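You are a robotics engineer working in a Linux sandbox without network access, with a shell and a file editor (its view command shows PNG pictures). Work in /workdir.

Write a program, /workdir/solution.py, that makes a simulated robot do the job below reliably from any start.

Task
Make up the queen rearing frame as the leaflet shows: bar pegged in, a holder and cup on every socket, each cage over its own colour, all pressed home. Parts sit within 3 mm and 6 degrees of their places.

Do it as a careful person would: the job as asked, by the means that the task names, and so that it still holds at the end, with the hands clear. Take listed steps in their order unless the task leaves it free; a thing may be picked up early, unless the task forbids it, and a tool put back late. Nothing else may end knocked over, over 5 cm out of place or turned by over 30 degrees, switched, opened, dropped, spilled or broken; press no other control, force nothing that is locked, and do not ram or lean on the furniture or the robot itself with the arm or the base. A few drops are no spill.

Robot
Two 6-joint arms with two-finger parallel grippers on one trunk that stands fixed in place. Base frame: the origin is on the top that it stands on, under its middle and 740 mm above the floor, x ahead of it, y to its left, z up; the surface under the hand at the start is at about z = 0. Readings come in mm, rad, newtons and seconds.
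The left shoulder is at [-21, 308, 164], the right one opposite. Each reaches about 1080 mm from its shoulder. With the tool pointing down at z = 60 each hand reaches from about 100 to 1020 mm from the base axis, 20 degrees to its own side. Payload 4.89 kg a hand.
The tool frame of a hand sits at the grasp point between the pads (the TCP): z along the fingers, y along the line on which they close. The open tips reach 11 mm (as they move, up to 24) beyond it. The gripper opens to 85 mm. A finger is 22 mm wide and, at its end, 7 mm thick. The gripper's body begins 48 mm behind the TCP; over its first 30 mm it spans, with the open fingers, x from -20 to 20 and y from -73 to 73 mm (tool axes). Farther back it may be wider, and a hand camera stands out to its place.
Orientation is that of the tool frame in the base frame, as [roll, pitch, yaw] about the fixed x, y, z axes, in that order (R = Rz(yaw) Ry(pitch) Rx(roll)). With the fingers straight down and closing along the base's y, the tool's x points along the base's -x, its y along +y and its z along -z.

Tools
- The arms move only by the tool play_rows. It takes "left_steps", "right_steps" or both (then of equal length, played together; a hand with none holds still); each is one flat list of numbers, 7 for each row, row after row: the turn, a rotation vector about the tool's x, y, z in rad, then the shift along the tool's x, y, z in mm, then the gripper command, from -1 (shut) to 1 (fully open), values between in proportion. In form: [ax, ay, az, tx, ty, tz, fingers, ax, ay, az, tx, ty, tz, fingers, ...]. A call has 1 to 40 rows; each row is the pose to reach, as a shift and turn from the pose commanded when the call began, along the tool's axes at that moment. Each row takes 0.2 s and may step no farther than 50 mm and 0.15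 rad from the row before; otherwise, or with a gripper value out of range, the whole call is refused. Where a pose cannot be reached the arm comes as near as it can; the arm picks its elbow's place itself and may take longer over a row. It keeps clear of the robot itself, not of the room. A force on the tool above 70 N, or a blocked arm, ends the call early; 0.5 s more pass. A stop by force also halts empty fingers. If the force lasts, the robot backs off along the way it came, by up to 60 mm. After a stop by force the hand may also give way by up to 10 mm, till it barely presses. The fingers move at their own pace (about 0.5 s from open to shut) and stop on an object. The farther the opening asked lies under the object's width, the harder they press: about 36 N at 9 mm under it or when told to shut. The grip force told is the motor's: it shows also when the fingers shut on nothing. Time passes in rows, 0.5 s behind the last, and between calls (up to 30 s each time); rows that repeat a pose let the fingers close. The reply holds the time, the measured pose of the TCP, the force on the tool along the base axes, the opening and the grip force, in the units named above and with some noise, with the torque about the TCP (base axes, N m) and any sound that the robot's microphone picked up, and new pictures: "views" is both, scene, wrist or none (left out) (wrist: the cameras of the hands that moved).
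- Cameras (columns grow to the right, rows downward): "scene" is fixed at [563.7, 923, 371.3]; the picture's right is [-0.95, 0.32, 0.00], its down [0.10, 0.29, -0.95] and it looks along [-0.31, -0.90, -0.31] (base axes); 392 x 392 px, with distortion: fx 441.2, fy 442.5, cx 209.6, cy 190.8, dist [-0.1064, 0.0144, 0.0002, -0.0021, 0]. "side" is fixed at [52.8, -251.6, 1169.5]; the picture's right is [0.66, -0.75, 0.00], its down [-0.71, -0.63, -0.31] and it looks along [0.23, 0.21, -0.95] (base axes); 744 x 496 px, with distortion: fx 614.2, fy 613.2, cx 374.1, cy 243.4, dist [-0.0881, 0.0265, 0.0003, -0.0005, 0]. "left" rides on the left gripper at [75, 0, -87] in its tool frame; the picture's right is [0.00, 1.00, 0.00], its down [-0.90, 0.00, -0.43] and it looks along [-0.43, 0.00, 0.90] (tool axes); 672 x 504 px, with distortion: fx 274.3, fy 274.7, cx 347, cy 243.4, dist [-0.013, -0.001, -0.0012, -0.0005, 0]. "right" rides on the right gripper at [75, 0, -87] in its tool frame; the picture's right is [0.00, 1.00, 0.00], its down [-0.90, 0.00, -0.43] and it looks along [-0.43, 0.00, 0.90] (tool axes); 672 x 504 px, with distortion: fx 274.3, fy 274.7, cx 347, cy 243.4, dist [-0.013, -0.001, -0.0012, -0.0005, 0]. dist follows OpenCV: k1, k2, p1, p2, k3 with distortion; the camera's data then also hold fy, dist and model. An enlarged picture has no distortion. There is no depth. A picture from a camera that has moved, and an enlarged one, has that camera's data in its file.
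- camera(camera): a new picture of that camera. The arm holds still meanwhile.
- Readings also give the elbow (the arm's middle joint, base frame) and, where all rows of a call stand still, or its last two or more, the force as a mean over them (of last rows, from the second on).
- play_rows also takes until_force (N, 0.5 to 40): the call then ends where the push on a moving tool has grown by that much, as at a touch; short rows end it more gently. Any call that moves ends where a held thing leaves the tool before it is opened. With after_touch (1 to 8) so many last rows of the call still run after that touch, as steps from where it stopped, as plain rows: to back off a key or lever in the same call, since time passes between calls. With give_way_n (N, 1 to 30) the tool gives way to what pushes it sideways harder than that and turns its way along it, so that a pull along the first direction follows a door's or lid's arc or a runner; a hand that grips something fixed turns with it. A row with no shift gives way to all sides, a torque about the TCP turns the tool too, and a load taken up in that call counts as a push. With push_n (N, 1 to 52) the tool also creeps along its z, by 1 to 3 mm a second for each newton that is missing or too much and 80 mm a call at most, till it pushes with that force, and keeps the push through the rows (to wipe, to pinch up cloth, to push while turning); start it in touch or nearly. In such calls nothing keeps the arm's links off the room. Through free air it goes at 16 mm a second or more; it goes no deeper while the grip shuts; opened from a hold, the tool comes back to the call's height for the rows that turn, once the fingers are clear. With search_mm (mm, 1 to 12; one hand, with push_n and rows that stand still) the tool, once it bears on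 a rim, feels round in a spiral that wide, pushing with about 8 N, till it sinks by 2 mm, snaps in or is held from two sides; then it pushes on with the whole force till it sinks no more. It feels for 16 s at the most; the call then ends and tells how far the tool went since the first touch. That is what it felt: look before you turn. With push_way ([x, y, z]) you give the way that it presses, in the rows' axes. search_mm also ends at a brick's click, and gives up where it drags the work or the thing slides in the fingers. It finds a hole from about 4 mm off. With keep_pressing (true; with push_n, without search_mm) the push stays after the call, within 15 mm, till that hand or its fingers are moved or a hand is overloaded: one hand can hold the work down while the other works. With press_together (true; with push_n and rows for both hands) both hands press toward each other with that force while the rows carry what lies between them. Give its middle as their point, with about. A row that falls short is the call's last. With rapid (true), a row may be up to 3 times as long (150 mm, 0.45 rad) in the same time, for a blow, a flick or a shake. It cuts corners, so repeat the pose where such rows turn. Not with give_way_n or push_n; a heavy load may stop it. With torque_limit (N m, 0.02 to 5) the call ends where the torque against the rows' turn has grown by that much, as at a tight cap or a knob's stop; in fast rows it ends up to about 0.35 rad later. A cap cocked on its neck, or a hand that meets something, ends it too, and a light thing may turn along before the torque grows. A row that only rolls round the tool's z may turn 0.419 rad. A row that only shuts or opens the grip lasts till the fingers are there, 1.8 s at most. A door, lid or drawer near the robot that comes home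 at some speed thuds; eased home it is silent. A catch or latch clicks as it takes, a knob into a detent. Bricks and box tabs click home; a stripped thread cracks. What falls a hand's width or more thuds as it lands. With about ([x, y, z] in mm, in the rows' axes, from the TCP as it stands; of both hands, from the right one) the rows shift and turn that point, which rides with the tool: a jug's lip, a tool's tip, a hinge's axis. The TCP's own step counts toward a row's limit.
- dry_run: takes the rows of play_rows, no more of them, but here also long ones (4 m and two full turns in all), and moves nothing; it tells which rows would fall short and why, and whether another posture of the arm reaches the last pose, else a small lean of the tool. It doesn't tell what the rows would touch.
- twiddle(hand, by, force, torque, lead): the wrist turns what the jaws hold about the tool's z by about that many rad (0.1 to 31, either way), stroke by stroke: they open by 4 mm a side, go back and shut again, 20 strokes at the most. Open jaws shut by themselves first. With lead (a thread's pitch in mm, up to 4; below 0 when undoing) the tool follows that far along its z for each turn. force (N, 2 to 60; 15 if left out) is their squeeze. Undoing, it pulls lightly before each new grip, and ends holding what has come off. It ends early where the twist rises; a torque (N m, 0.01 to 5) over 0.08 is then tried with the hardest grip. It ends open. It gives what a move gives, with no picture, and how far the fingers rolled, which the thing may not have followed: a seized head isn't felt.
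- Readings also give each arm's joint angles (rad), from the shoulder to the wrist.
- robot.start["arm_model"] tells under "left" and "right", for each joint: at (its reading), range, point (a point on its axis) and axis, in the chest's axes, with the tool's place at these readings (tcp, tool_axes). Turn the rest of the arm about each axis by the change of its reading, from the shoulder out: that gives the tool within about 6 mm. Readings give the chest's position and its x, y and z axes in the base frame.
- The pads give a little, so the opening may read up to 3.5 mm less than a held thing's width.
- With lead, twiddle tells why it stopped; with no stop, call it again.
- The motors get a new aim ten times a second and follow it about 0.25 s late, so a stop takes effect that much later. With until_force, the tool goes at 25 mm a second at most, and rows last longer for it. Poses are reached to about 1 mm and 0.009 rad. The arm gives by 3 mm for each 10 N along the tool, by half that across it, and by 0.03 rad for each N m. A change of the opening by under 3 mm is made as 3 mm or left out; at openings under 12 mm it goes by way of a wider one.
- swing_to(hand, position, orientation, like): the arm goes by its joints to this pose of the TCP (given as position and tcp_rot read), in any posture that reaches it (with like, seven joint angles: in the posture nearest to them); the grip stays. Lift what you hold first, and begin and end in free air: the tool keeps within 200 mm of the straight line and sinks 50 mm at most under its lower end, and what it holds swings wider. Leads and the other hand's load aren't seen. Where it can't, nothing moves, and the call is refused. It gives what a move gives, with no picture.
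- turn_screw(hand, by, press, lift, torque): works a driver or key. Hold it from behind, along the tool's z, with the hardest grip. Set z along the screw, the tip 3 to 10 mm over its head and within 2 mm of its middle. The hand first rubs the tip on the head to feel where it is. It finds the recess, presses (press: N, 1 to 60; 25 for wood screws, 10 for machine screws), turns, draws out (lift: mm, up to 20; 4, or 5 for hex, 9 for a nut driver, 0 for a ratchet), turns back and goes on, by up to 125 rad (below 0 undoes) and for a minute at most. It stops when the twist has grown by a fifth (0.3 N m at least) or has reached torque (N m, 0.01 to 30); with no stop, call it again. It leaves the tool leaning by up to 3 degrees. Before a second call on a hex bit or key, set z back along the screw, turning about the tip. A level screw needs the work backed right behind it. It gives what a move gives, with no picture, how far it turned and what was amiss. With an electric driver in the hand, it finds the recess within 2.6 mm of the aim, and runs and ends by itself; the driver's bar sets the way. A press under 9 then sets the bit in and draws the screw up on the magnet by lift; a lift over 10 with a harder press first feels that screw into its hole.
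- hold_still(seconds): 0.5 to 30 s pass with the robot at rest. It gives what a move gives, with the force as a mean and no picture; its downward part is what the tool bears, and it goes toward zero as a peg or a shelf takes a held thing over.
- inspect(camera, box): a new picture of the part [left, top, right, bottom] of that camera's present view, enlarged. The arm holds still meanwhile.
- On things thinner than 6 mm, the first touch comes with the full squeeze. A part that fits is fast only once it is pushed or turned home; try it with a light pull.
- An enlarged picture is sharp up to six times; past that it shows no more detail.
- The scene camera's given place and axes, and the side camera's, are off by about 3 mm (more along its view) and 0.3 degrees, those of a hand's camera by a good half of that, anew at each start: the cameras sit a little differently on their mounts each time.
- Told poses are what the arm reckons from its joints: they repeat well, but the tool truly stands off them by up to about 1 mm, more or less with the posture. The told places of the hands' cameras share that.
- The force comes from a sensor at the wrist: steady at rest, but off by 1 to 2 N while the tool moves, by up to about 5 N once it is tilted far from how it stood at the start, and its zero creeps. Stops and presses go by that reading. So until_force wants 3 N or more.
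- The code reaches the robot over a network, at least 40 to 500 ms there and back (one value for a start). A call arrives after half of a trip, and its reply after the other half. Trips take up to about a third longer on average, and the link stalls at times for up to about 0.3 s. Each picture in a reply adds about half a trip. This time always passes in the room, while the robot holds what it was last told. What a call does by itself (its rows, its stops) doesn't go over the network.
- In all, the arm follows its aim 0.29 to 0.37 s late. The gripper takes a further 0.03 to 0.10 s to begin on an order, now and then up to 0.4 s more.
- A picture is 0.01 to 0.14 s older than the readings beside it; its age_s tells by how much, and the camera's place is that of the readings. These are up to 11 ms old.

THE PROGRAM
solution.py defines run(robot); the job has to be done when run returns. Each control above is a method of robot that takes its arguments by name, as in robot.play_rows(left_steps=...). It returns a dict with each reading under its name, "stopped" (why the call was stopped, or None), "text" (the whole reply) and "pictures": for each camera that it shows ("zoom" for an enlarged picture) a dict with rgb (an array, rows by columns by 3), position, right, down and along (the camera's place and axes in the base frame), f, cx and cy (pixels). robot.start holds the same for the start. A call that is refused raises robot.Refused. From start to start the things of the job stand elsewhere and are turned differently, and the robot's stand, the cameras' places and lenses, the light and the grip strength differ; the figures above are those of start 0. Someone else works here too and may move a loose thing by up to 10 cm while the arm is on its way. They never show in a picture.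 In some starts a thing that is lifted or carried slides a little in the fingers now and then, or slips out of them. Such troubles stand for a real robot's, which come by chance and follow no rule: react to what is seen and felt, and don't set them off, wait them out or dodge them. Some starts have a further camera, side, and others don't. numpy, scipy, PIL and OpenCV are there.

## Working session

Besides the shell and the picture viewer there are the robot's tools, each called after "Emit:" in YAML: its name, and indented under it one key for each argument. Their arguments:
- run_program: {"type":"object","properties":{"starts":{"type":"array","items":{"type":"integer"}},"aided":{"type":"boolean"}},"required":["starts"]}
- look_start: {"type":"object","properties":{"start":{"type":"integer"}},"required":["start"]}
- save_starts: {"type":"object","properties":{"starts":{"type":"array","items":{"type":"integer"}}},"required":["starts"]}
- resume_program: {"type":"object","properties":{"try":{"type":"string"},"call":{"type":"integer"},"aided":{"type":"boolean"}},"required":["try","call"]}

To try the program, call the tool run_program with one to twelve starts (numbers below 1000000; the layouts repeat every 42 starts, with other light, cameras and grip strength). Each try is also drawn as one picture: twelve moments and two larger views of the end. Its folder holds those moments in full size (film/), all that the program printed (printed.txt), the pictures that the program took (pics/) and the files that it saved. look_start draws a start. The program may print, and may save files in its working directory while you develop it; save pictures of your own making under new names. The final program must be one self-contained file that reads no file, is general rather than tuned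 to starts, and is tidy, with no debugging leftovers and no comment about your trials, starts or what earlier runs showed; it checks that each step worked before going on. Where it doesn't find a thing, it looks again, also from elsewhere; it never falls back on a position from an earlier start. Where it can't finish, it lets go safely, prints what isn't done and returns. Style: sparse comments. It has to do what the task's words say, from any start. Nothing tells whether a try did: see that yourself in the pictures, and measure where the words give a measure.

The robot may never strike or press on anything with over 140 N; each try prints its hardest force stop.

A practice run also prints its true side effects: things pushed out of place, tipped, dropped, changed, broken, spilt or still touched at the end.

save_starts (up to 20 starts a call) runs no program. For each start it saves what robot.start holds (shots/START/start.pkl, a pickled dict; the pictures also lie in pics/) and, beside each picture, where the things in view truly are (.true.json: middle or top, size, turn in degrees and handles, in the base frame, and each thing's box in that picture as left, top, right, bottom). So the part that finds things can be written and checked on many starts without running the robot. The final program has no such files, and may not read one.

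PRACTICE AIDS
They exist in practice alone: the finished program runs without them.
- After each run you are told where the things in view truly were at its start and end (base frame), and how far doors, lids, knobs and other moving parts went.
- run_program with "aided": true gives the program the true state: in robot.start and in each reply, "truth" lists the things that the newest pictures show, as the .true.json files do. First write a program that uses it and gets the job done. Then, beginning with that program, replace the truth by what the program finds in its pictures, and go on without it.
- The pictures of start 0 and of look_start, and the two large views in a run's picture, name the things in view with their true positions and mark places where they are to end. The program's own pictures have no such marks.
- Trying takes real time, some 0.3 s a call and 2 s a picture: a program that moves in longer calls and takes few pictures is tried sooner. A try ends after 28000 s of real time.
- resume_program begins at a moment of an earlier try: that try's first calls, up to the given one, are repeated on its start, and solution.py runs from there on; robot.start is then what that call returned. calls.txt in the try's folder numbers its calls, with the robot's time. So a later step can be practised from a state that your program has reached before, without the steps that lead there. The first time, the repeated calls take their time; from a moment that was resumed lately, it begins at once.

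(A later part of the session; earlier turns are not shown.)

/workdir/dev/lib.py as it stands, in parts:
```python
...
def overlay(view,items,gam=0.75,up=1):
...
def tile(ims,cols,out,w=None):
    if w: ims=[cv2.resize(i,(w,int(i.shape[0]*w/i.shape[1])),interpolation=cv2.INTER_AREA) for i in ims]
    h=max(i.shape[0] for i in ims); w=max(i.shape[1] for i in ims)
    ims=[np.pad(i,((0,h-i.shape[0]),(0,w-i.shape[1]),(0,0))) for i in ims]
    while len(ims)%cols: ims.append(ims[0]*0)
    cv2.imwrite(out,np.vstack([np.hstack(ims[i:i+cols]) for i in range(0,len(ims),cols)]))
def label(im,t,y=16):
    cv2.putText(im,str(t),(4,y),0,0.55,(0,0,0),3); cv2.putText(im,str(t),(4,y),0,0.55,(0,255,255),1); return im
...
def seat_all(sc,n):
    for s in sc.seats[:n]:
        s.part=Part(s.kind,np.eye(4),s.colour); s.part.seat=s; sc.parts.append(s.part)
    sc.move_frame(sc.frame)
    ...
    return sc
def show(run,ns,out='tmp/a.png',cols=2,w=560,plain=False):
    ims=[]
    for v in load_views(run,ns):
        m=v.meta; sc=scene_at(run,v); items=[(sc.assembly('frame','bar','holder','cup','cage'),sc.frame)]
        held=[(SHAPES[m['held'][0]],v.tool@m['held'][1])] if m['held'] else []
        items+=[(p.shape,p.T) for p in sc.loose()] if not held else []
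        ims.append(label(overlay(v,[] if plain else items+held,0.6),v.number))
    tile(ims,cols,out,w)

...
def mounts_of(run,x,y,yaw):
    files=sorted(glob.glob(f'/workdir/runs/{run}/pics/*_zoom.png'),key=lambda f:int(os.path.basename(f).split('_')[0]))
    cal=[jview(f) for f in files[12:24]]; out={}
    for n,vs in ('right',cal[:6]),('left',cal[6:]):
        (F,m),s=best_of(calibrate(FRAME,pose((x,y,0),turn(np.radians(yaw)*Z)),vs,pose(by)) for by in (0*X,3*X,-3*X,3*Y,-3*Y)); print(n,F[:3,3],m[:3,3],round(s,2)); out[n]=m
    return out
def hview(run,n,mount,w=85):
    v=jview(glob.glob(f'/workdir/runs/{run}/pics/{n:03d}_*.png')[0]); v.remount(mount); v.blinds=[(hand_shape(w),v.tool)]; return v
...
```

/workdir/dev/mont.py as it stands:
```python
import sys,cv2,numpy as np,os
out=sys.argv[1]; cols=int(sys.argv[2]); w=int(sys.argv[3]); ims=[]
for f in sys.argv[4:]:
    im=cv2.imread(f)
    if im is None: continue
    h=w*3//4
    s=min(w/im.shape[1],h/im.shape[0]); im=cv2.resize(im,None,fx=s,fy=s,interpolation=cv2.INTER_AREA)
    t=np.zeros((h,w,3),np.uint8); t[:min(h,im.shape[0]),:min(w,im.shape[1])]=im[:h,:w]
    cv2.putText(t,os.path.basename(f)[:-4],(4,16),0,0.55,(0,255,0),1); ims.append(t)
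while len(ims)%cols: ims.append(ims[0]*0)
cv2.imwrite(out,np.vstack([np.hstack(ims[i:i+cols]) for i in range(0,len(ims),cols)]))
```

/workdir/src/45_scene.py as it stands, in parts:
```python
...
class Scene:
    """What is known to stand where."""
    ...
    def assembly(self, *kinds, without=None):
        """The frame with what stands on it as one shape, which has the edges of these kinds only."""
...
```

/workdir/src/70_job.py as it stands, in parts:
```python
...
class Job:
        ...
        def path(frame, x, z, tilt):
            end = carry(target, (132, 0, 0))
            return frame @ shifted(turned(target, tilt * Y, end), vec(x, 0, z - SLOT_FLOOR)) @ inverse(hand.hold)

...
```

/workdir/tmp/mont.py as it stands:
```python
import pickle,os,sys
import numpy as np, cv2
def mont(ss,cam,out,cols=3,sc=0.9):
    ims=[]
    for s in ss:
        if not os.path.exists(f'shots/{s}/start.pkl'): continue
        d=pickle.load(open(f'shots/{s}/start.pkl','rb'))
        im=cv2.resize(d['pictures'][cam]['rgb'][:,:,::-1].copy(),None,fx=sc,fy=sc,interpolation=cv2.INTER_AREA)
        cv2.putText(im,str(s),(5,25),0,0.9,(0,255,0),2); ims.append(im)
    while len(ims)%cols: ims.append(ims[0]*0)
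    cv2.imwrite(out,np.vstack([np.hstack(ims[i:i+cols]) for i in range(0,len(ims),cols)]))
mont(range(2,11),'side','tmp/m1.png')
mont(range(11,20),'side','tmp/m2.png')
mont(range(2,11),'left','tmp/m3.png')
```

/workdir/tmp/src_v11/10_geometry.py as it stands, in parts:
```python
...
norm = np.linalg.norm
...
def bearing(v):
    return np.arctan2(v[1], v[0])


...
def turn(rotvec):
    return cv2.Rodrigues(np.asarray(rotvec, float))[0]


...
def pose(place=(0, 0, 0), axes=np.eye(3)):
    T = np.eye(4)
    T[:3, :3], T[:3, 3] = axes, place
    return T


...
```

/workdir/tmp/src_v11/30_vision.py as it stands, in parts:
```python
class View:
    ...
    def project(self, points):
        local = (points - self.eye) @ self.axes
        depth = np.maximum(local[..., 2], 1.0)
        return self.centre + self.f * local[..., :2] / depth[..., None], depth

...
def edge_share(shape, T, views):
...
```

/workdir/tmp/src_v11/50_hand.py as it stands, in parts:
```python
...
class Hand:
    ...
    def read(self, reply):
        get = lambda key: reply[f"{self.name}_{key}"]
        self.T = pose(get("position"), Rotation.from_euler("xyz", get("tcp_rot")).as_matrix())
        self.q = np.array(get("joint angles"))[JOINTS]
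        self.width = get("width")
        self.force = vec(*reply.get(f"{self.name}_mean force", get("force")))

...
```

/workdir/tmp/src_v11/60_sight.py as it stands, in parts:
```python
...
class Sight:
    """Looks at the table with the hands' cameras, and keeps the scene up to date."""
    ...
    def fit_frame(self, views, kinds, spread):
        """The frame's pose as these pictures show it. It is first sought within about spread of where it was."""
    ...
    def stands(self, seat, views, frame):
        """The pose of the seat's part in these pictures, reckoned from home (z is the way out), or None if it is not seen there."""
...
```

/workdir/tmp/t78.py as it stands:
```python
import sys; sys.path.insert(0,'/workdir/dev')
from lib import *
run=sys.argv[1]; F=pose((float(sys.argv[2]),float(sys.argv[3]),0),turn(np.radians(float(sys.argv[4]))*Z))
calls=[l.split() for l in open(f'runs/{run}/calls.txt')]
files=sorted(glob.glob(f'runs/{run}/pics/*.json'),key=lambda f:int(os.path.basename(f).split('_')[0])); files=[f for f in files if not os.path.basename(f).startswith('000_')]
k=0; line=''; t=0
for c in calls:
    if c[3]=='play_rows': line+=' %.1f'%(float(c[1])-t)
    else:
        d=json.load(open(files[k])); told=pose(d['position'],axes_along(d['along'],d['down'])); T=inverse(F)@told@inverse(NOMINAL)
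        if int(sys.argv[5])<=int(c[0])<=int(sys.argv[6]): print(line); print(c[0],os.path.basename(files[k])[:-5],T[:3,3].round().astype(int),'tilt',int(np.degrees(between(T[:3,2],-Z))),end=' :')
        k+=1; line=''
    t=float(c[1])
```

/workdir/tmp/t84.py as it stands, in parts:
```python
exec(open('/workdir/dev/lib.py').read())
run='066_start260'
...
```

View /workdir/tmp/e73a.png

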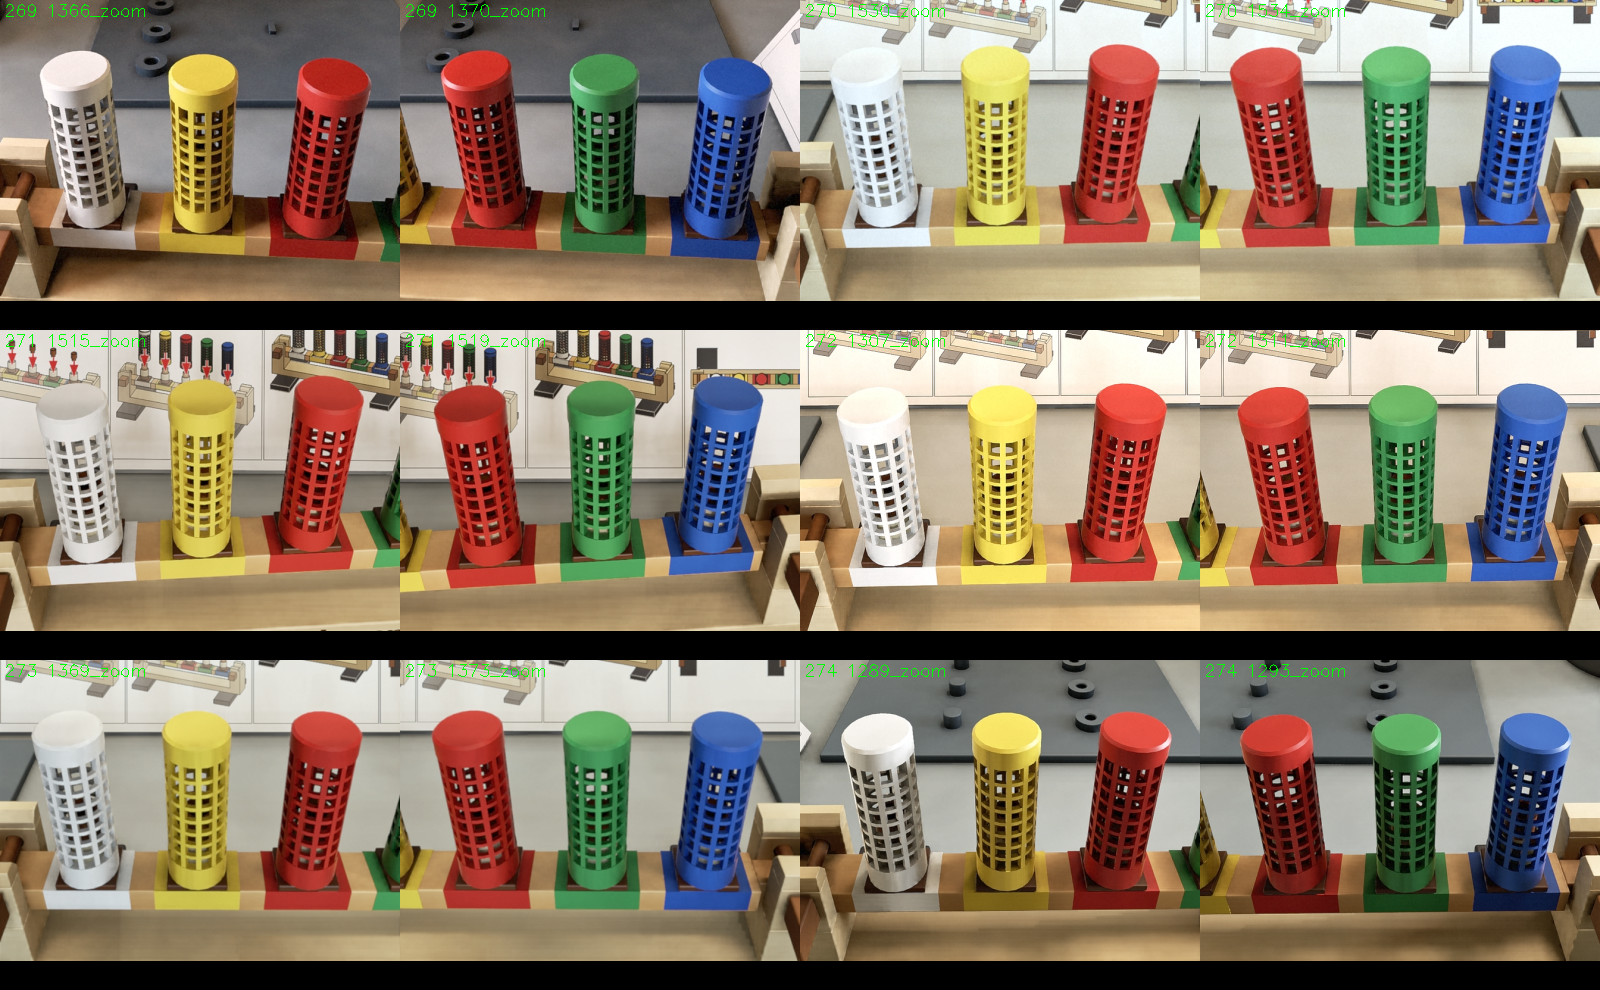

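View /workdir/tmp/e73b.png

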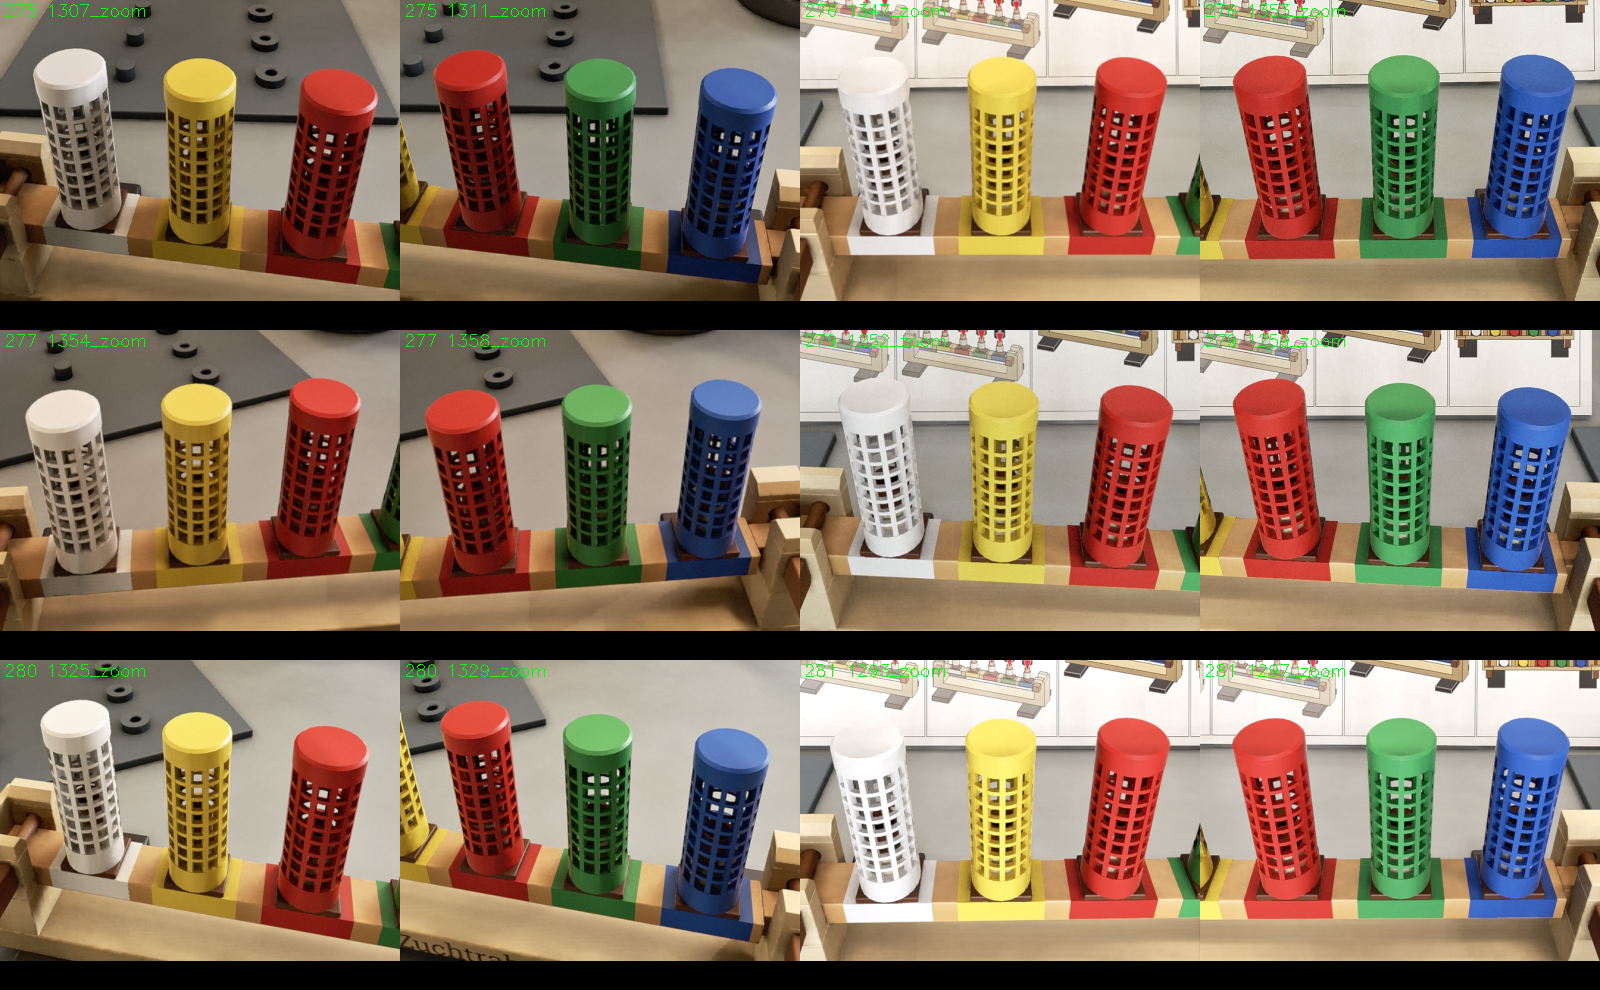

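View /workdir/tmp/e73p.png

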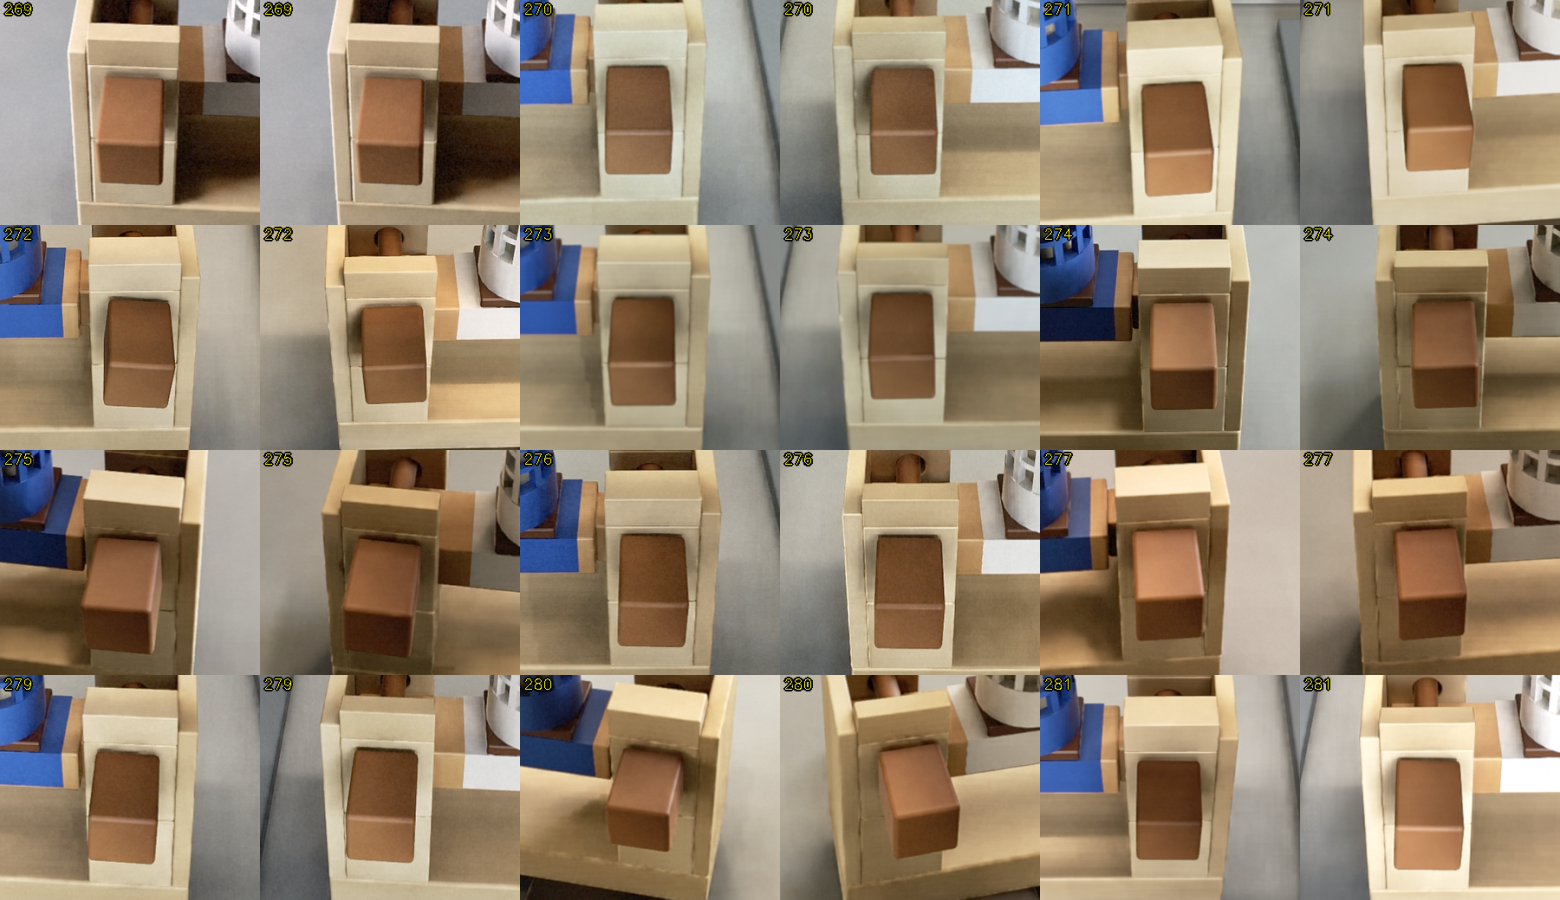

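```bash
cd /workdir && cat > tmp/t86.py <<'EOF'
exec(open('/workdir/dev/lib.py').read())
ims=[]
for run,f0,f1 in (('073_start269',(374,149,-3),(375,150,-3)),('073_start272',(357,133,-89),(359,131,-89))):
    M=mounts_of(run,*f0)
    ns=sorted(int(os.path.basename(f).split('_')[0]) for f in glob.glob(f'runs/{run}/pics/*_zoom.png'))[-8:]
    for n in ns:
        best=None
        for h in M:
            sc=Scene(); sc.frame=pose((*f1[:2],0),turn(np.radians(f1[2])*Z)); seat_all(sc,18); sg=Sight(sc,[])
            v=hview(run,n,M[h])
            try: F=sg.fit_frame([v],['frame'],2.1)
            except Setback: continue
            s=edge_share(sc.assembly('frame'),F,[v])
            if best is None or s>best[0]: best=s,v,F,sc,sg
        if not best: continue
        s,v,F,sc,sg=best
        for seat in sc.seats[1:3]:
            if norm(v.project(seat.part.middle)[0]-v.size/2)<0.15*v.size[0]:
                off=sg.stands(seat,[v],F)
                print(run,n,seat.name,None if off is None else (off[:3,3],'roll deg %.1f'%np.degrees(bearing(off[:3,0]))))
                if 'blue' in seat.name: ims.append(label(overlay(v,[]),f'{run[-3:]} {n}'))
tile(ims,4,'tmp/a.png',400)
run='073_start271'; M=mounts_of(run,371,33,-88)
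A,B=pose((371,33,0),turn(np.radians(-88)*Z)),pose((439,26,0),turn(np.radians(-87)*Z))
EOF
python3 tmp/t86.py; python3 dev/mont.py tmp/b.png 3 520 runs/073_start271/pics/{201_zoom,209_zoom,210_left}.png; python3 tmp/t78.py 073_start271 371 33 -88 40 136 | cut -c1-60 | awk '{printf "%s | ", $0} NR%3==0 {print ""}'
```

```text
right [374.56 148.25   0.25] [ 3.41  1.07 -1.54] 0.76
left [373.83 148.04   0.02] [ 1.4  1.  -0.4] 0.81
073_start269 1374 the peg at the blue end (array([0.45, 0.31, 0.17]), 'roll deg 1.4')
073_start269 1376 the peg at the blue end (array([-0.42, -0.4 ,  0.47]), 'roll deg 1.3')
073_start269 1378 the peg at the white end (array([0.54, 0.46, 0.68]), 'roll deg 0.7')
073_start269 1380 the peg at the white end (array([-1.01,  0.53,  1.97]), 'roll deg 0.5')
073_start269 1382 the peg at the white end (array([0.52, 0.37, 0.59]), 'roll deg 1.3')
073_start269 1384 the peg at the white end (array([-0.99,  0.43,  1.95]), 'roll deg 0.7')
right [357.48 133.65   0.1 ] [ 1.08 -1.21  0.6 ] 0.8
left [356.95 133.29  -0.04] [ 1.62  1.34 -1.73] 0.78
073_start272 1315 the peg at the blue end (array([0.39, 0.83, 0.6 ]), 'roll deg -2.1')
073_start272 1317 the peg at the blue end (array([-0.64,  1.15,  1.4 ]), 'roll deg -4.2')
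073_start272 1319 the peg at the white end (array([0.48, 0.07, 0.14]), 'roll deg 2.2')
073_start272 1321 the peg at the white end (array([-0.95, -0.04,  0.93]), 'roll deg 2.6')
right [371.2   33.1   -0.11] [-0.39  1.26  1.8 ] 0.79
left [371.52  32.89  -0.14] [ 3.26  0.81 -0.4 ] 0.8
 | 40 046_zoom [593   7 310] tilt 25 : 25.2 1.4 | 43 050_zoom [-118   63  144] tilt 11 : 3.7 | 
45 053_zoom [-120    4  160] tilt 22 : 5.7 | 47 056_zoom [123   3 159] tilt 22 : 5.7 3.6 | 50 060_zoom [121 -51 143] tilt 11 : 2.0 | 
52 063_zoom [123   5 161] tilt 22 : 3.7 | 54 065_zoom [125   4 160] tilt 22 : 6.3 1.4 6.8 1.6 | 59 072_zoom [120 -56 144] tilt 11 : 4.3 | 
61 075_zoom [120   0 161] tilt 23 : 5.4 2.3 | 64 079_zoom [-121    1  160] tilt 22 : 4.9 | 66 081_zoom [-121   55  144] tilt 11 : 2.3 | 
68 084_zoom [-121    0  161] tilt 22 : 4.5 | 70 086_zoom [-123    1  160] tilt 22 : 33.3 | 72 089_zoom [-325  156  175] tilt 11 : 2.4 | 
74 091_zoom [-365   66  180] tilt 22 : 5.9 | 76 093_zoom [-435  -39   98] tilt 11 : 3.4 | 78 096_zoom [-460  -91  114] tilt 22 : 22.7 | 
80 099_zoom [-342  -49   97] tilt 11 : 2.4 | 82 101_zoom [-382   -9  115] tilt 22 : 6.5 | 84 103_zoom [-305  -95   98] tilt 10 : 2.6 | 
86 106_zoom [-356  -71  115] tilt 22 : 4.6 1.3 1.0 1.4 1.0 1 | 101 123_zoom [-285 -169  205] tilt 22 : 2.7 1.3 1.0 1.4 0.9  | 109 132_zoom [-265  -78   98] tilt 11 : 2.8 | 
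111 134_zoom [-213 -102  115] tilt 22 : 4.3 | 113 136_zoom [-188  -97   97] tilt 11 : 3.2 | 115 138_zoom [-151 -138  115] tilt 22 : 4.1 | 
117 141_zoom [-143  -97   98] tilt 11 : 3.1 | 119 143_zoom [-124 -151  114] tilt 23 : 5.7 | 121 145_zoom [-58 139  98] tilt 11 : 2.6 | 
123 147_zoom [ -7 114 114] tilt 22 : 6.2 1.3 4.0 1.4 | 128 153_zoom [209  27  97] tilt 11 : 2.4 | 130 155_zoom [186 -23 115] tilt 22 : 5.2 1.4 | 
133 159_zoom [436 -18  98] tilt 11 : 3.6 | 135 161_zoom [434 -75 114] tilt 22 : | 
```

View /workdir/tmp/a.png

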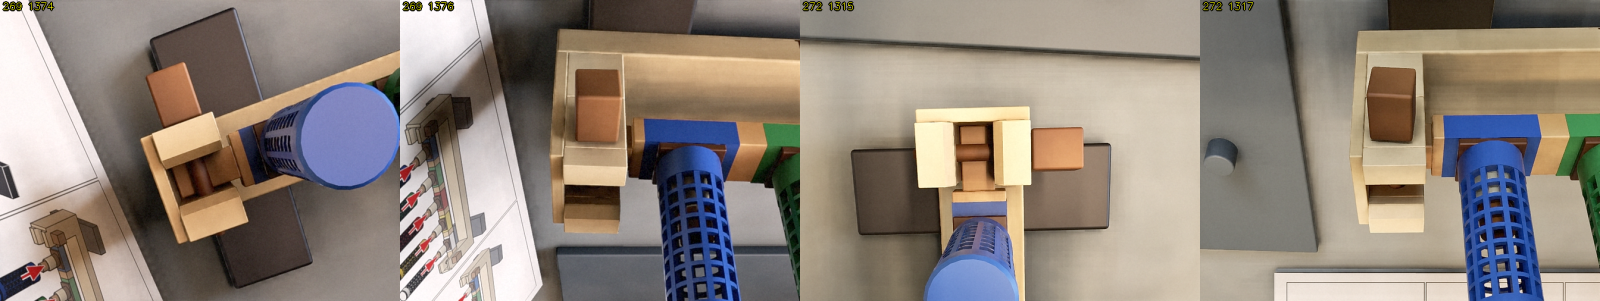

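View /workdir/tmp/b.png

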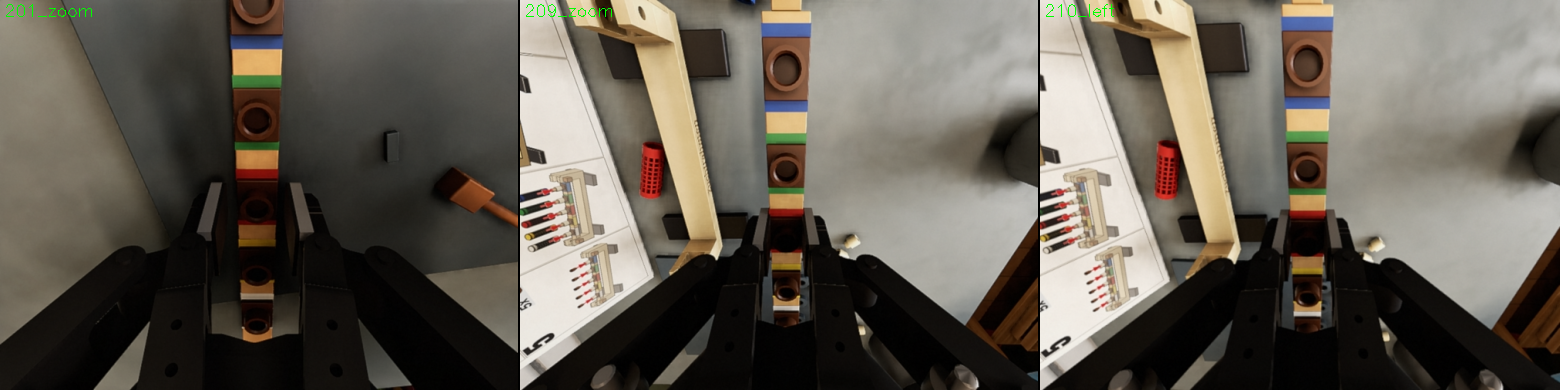

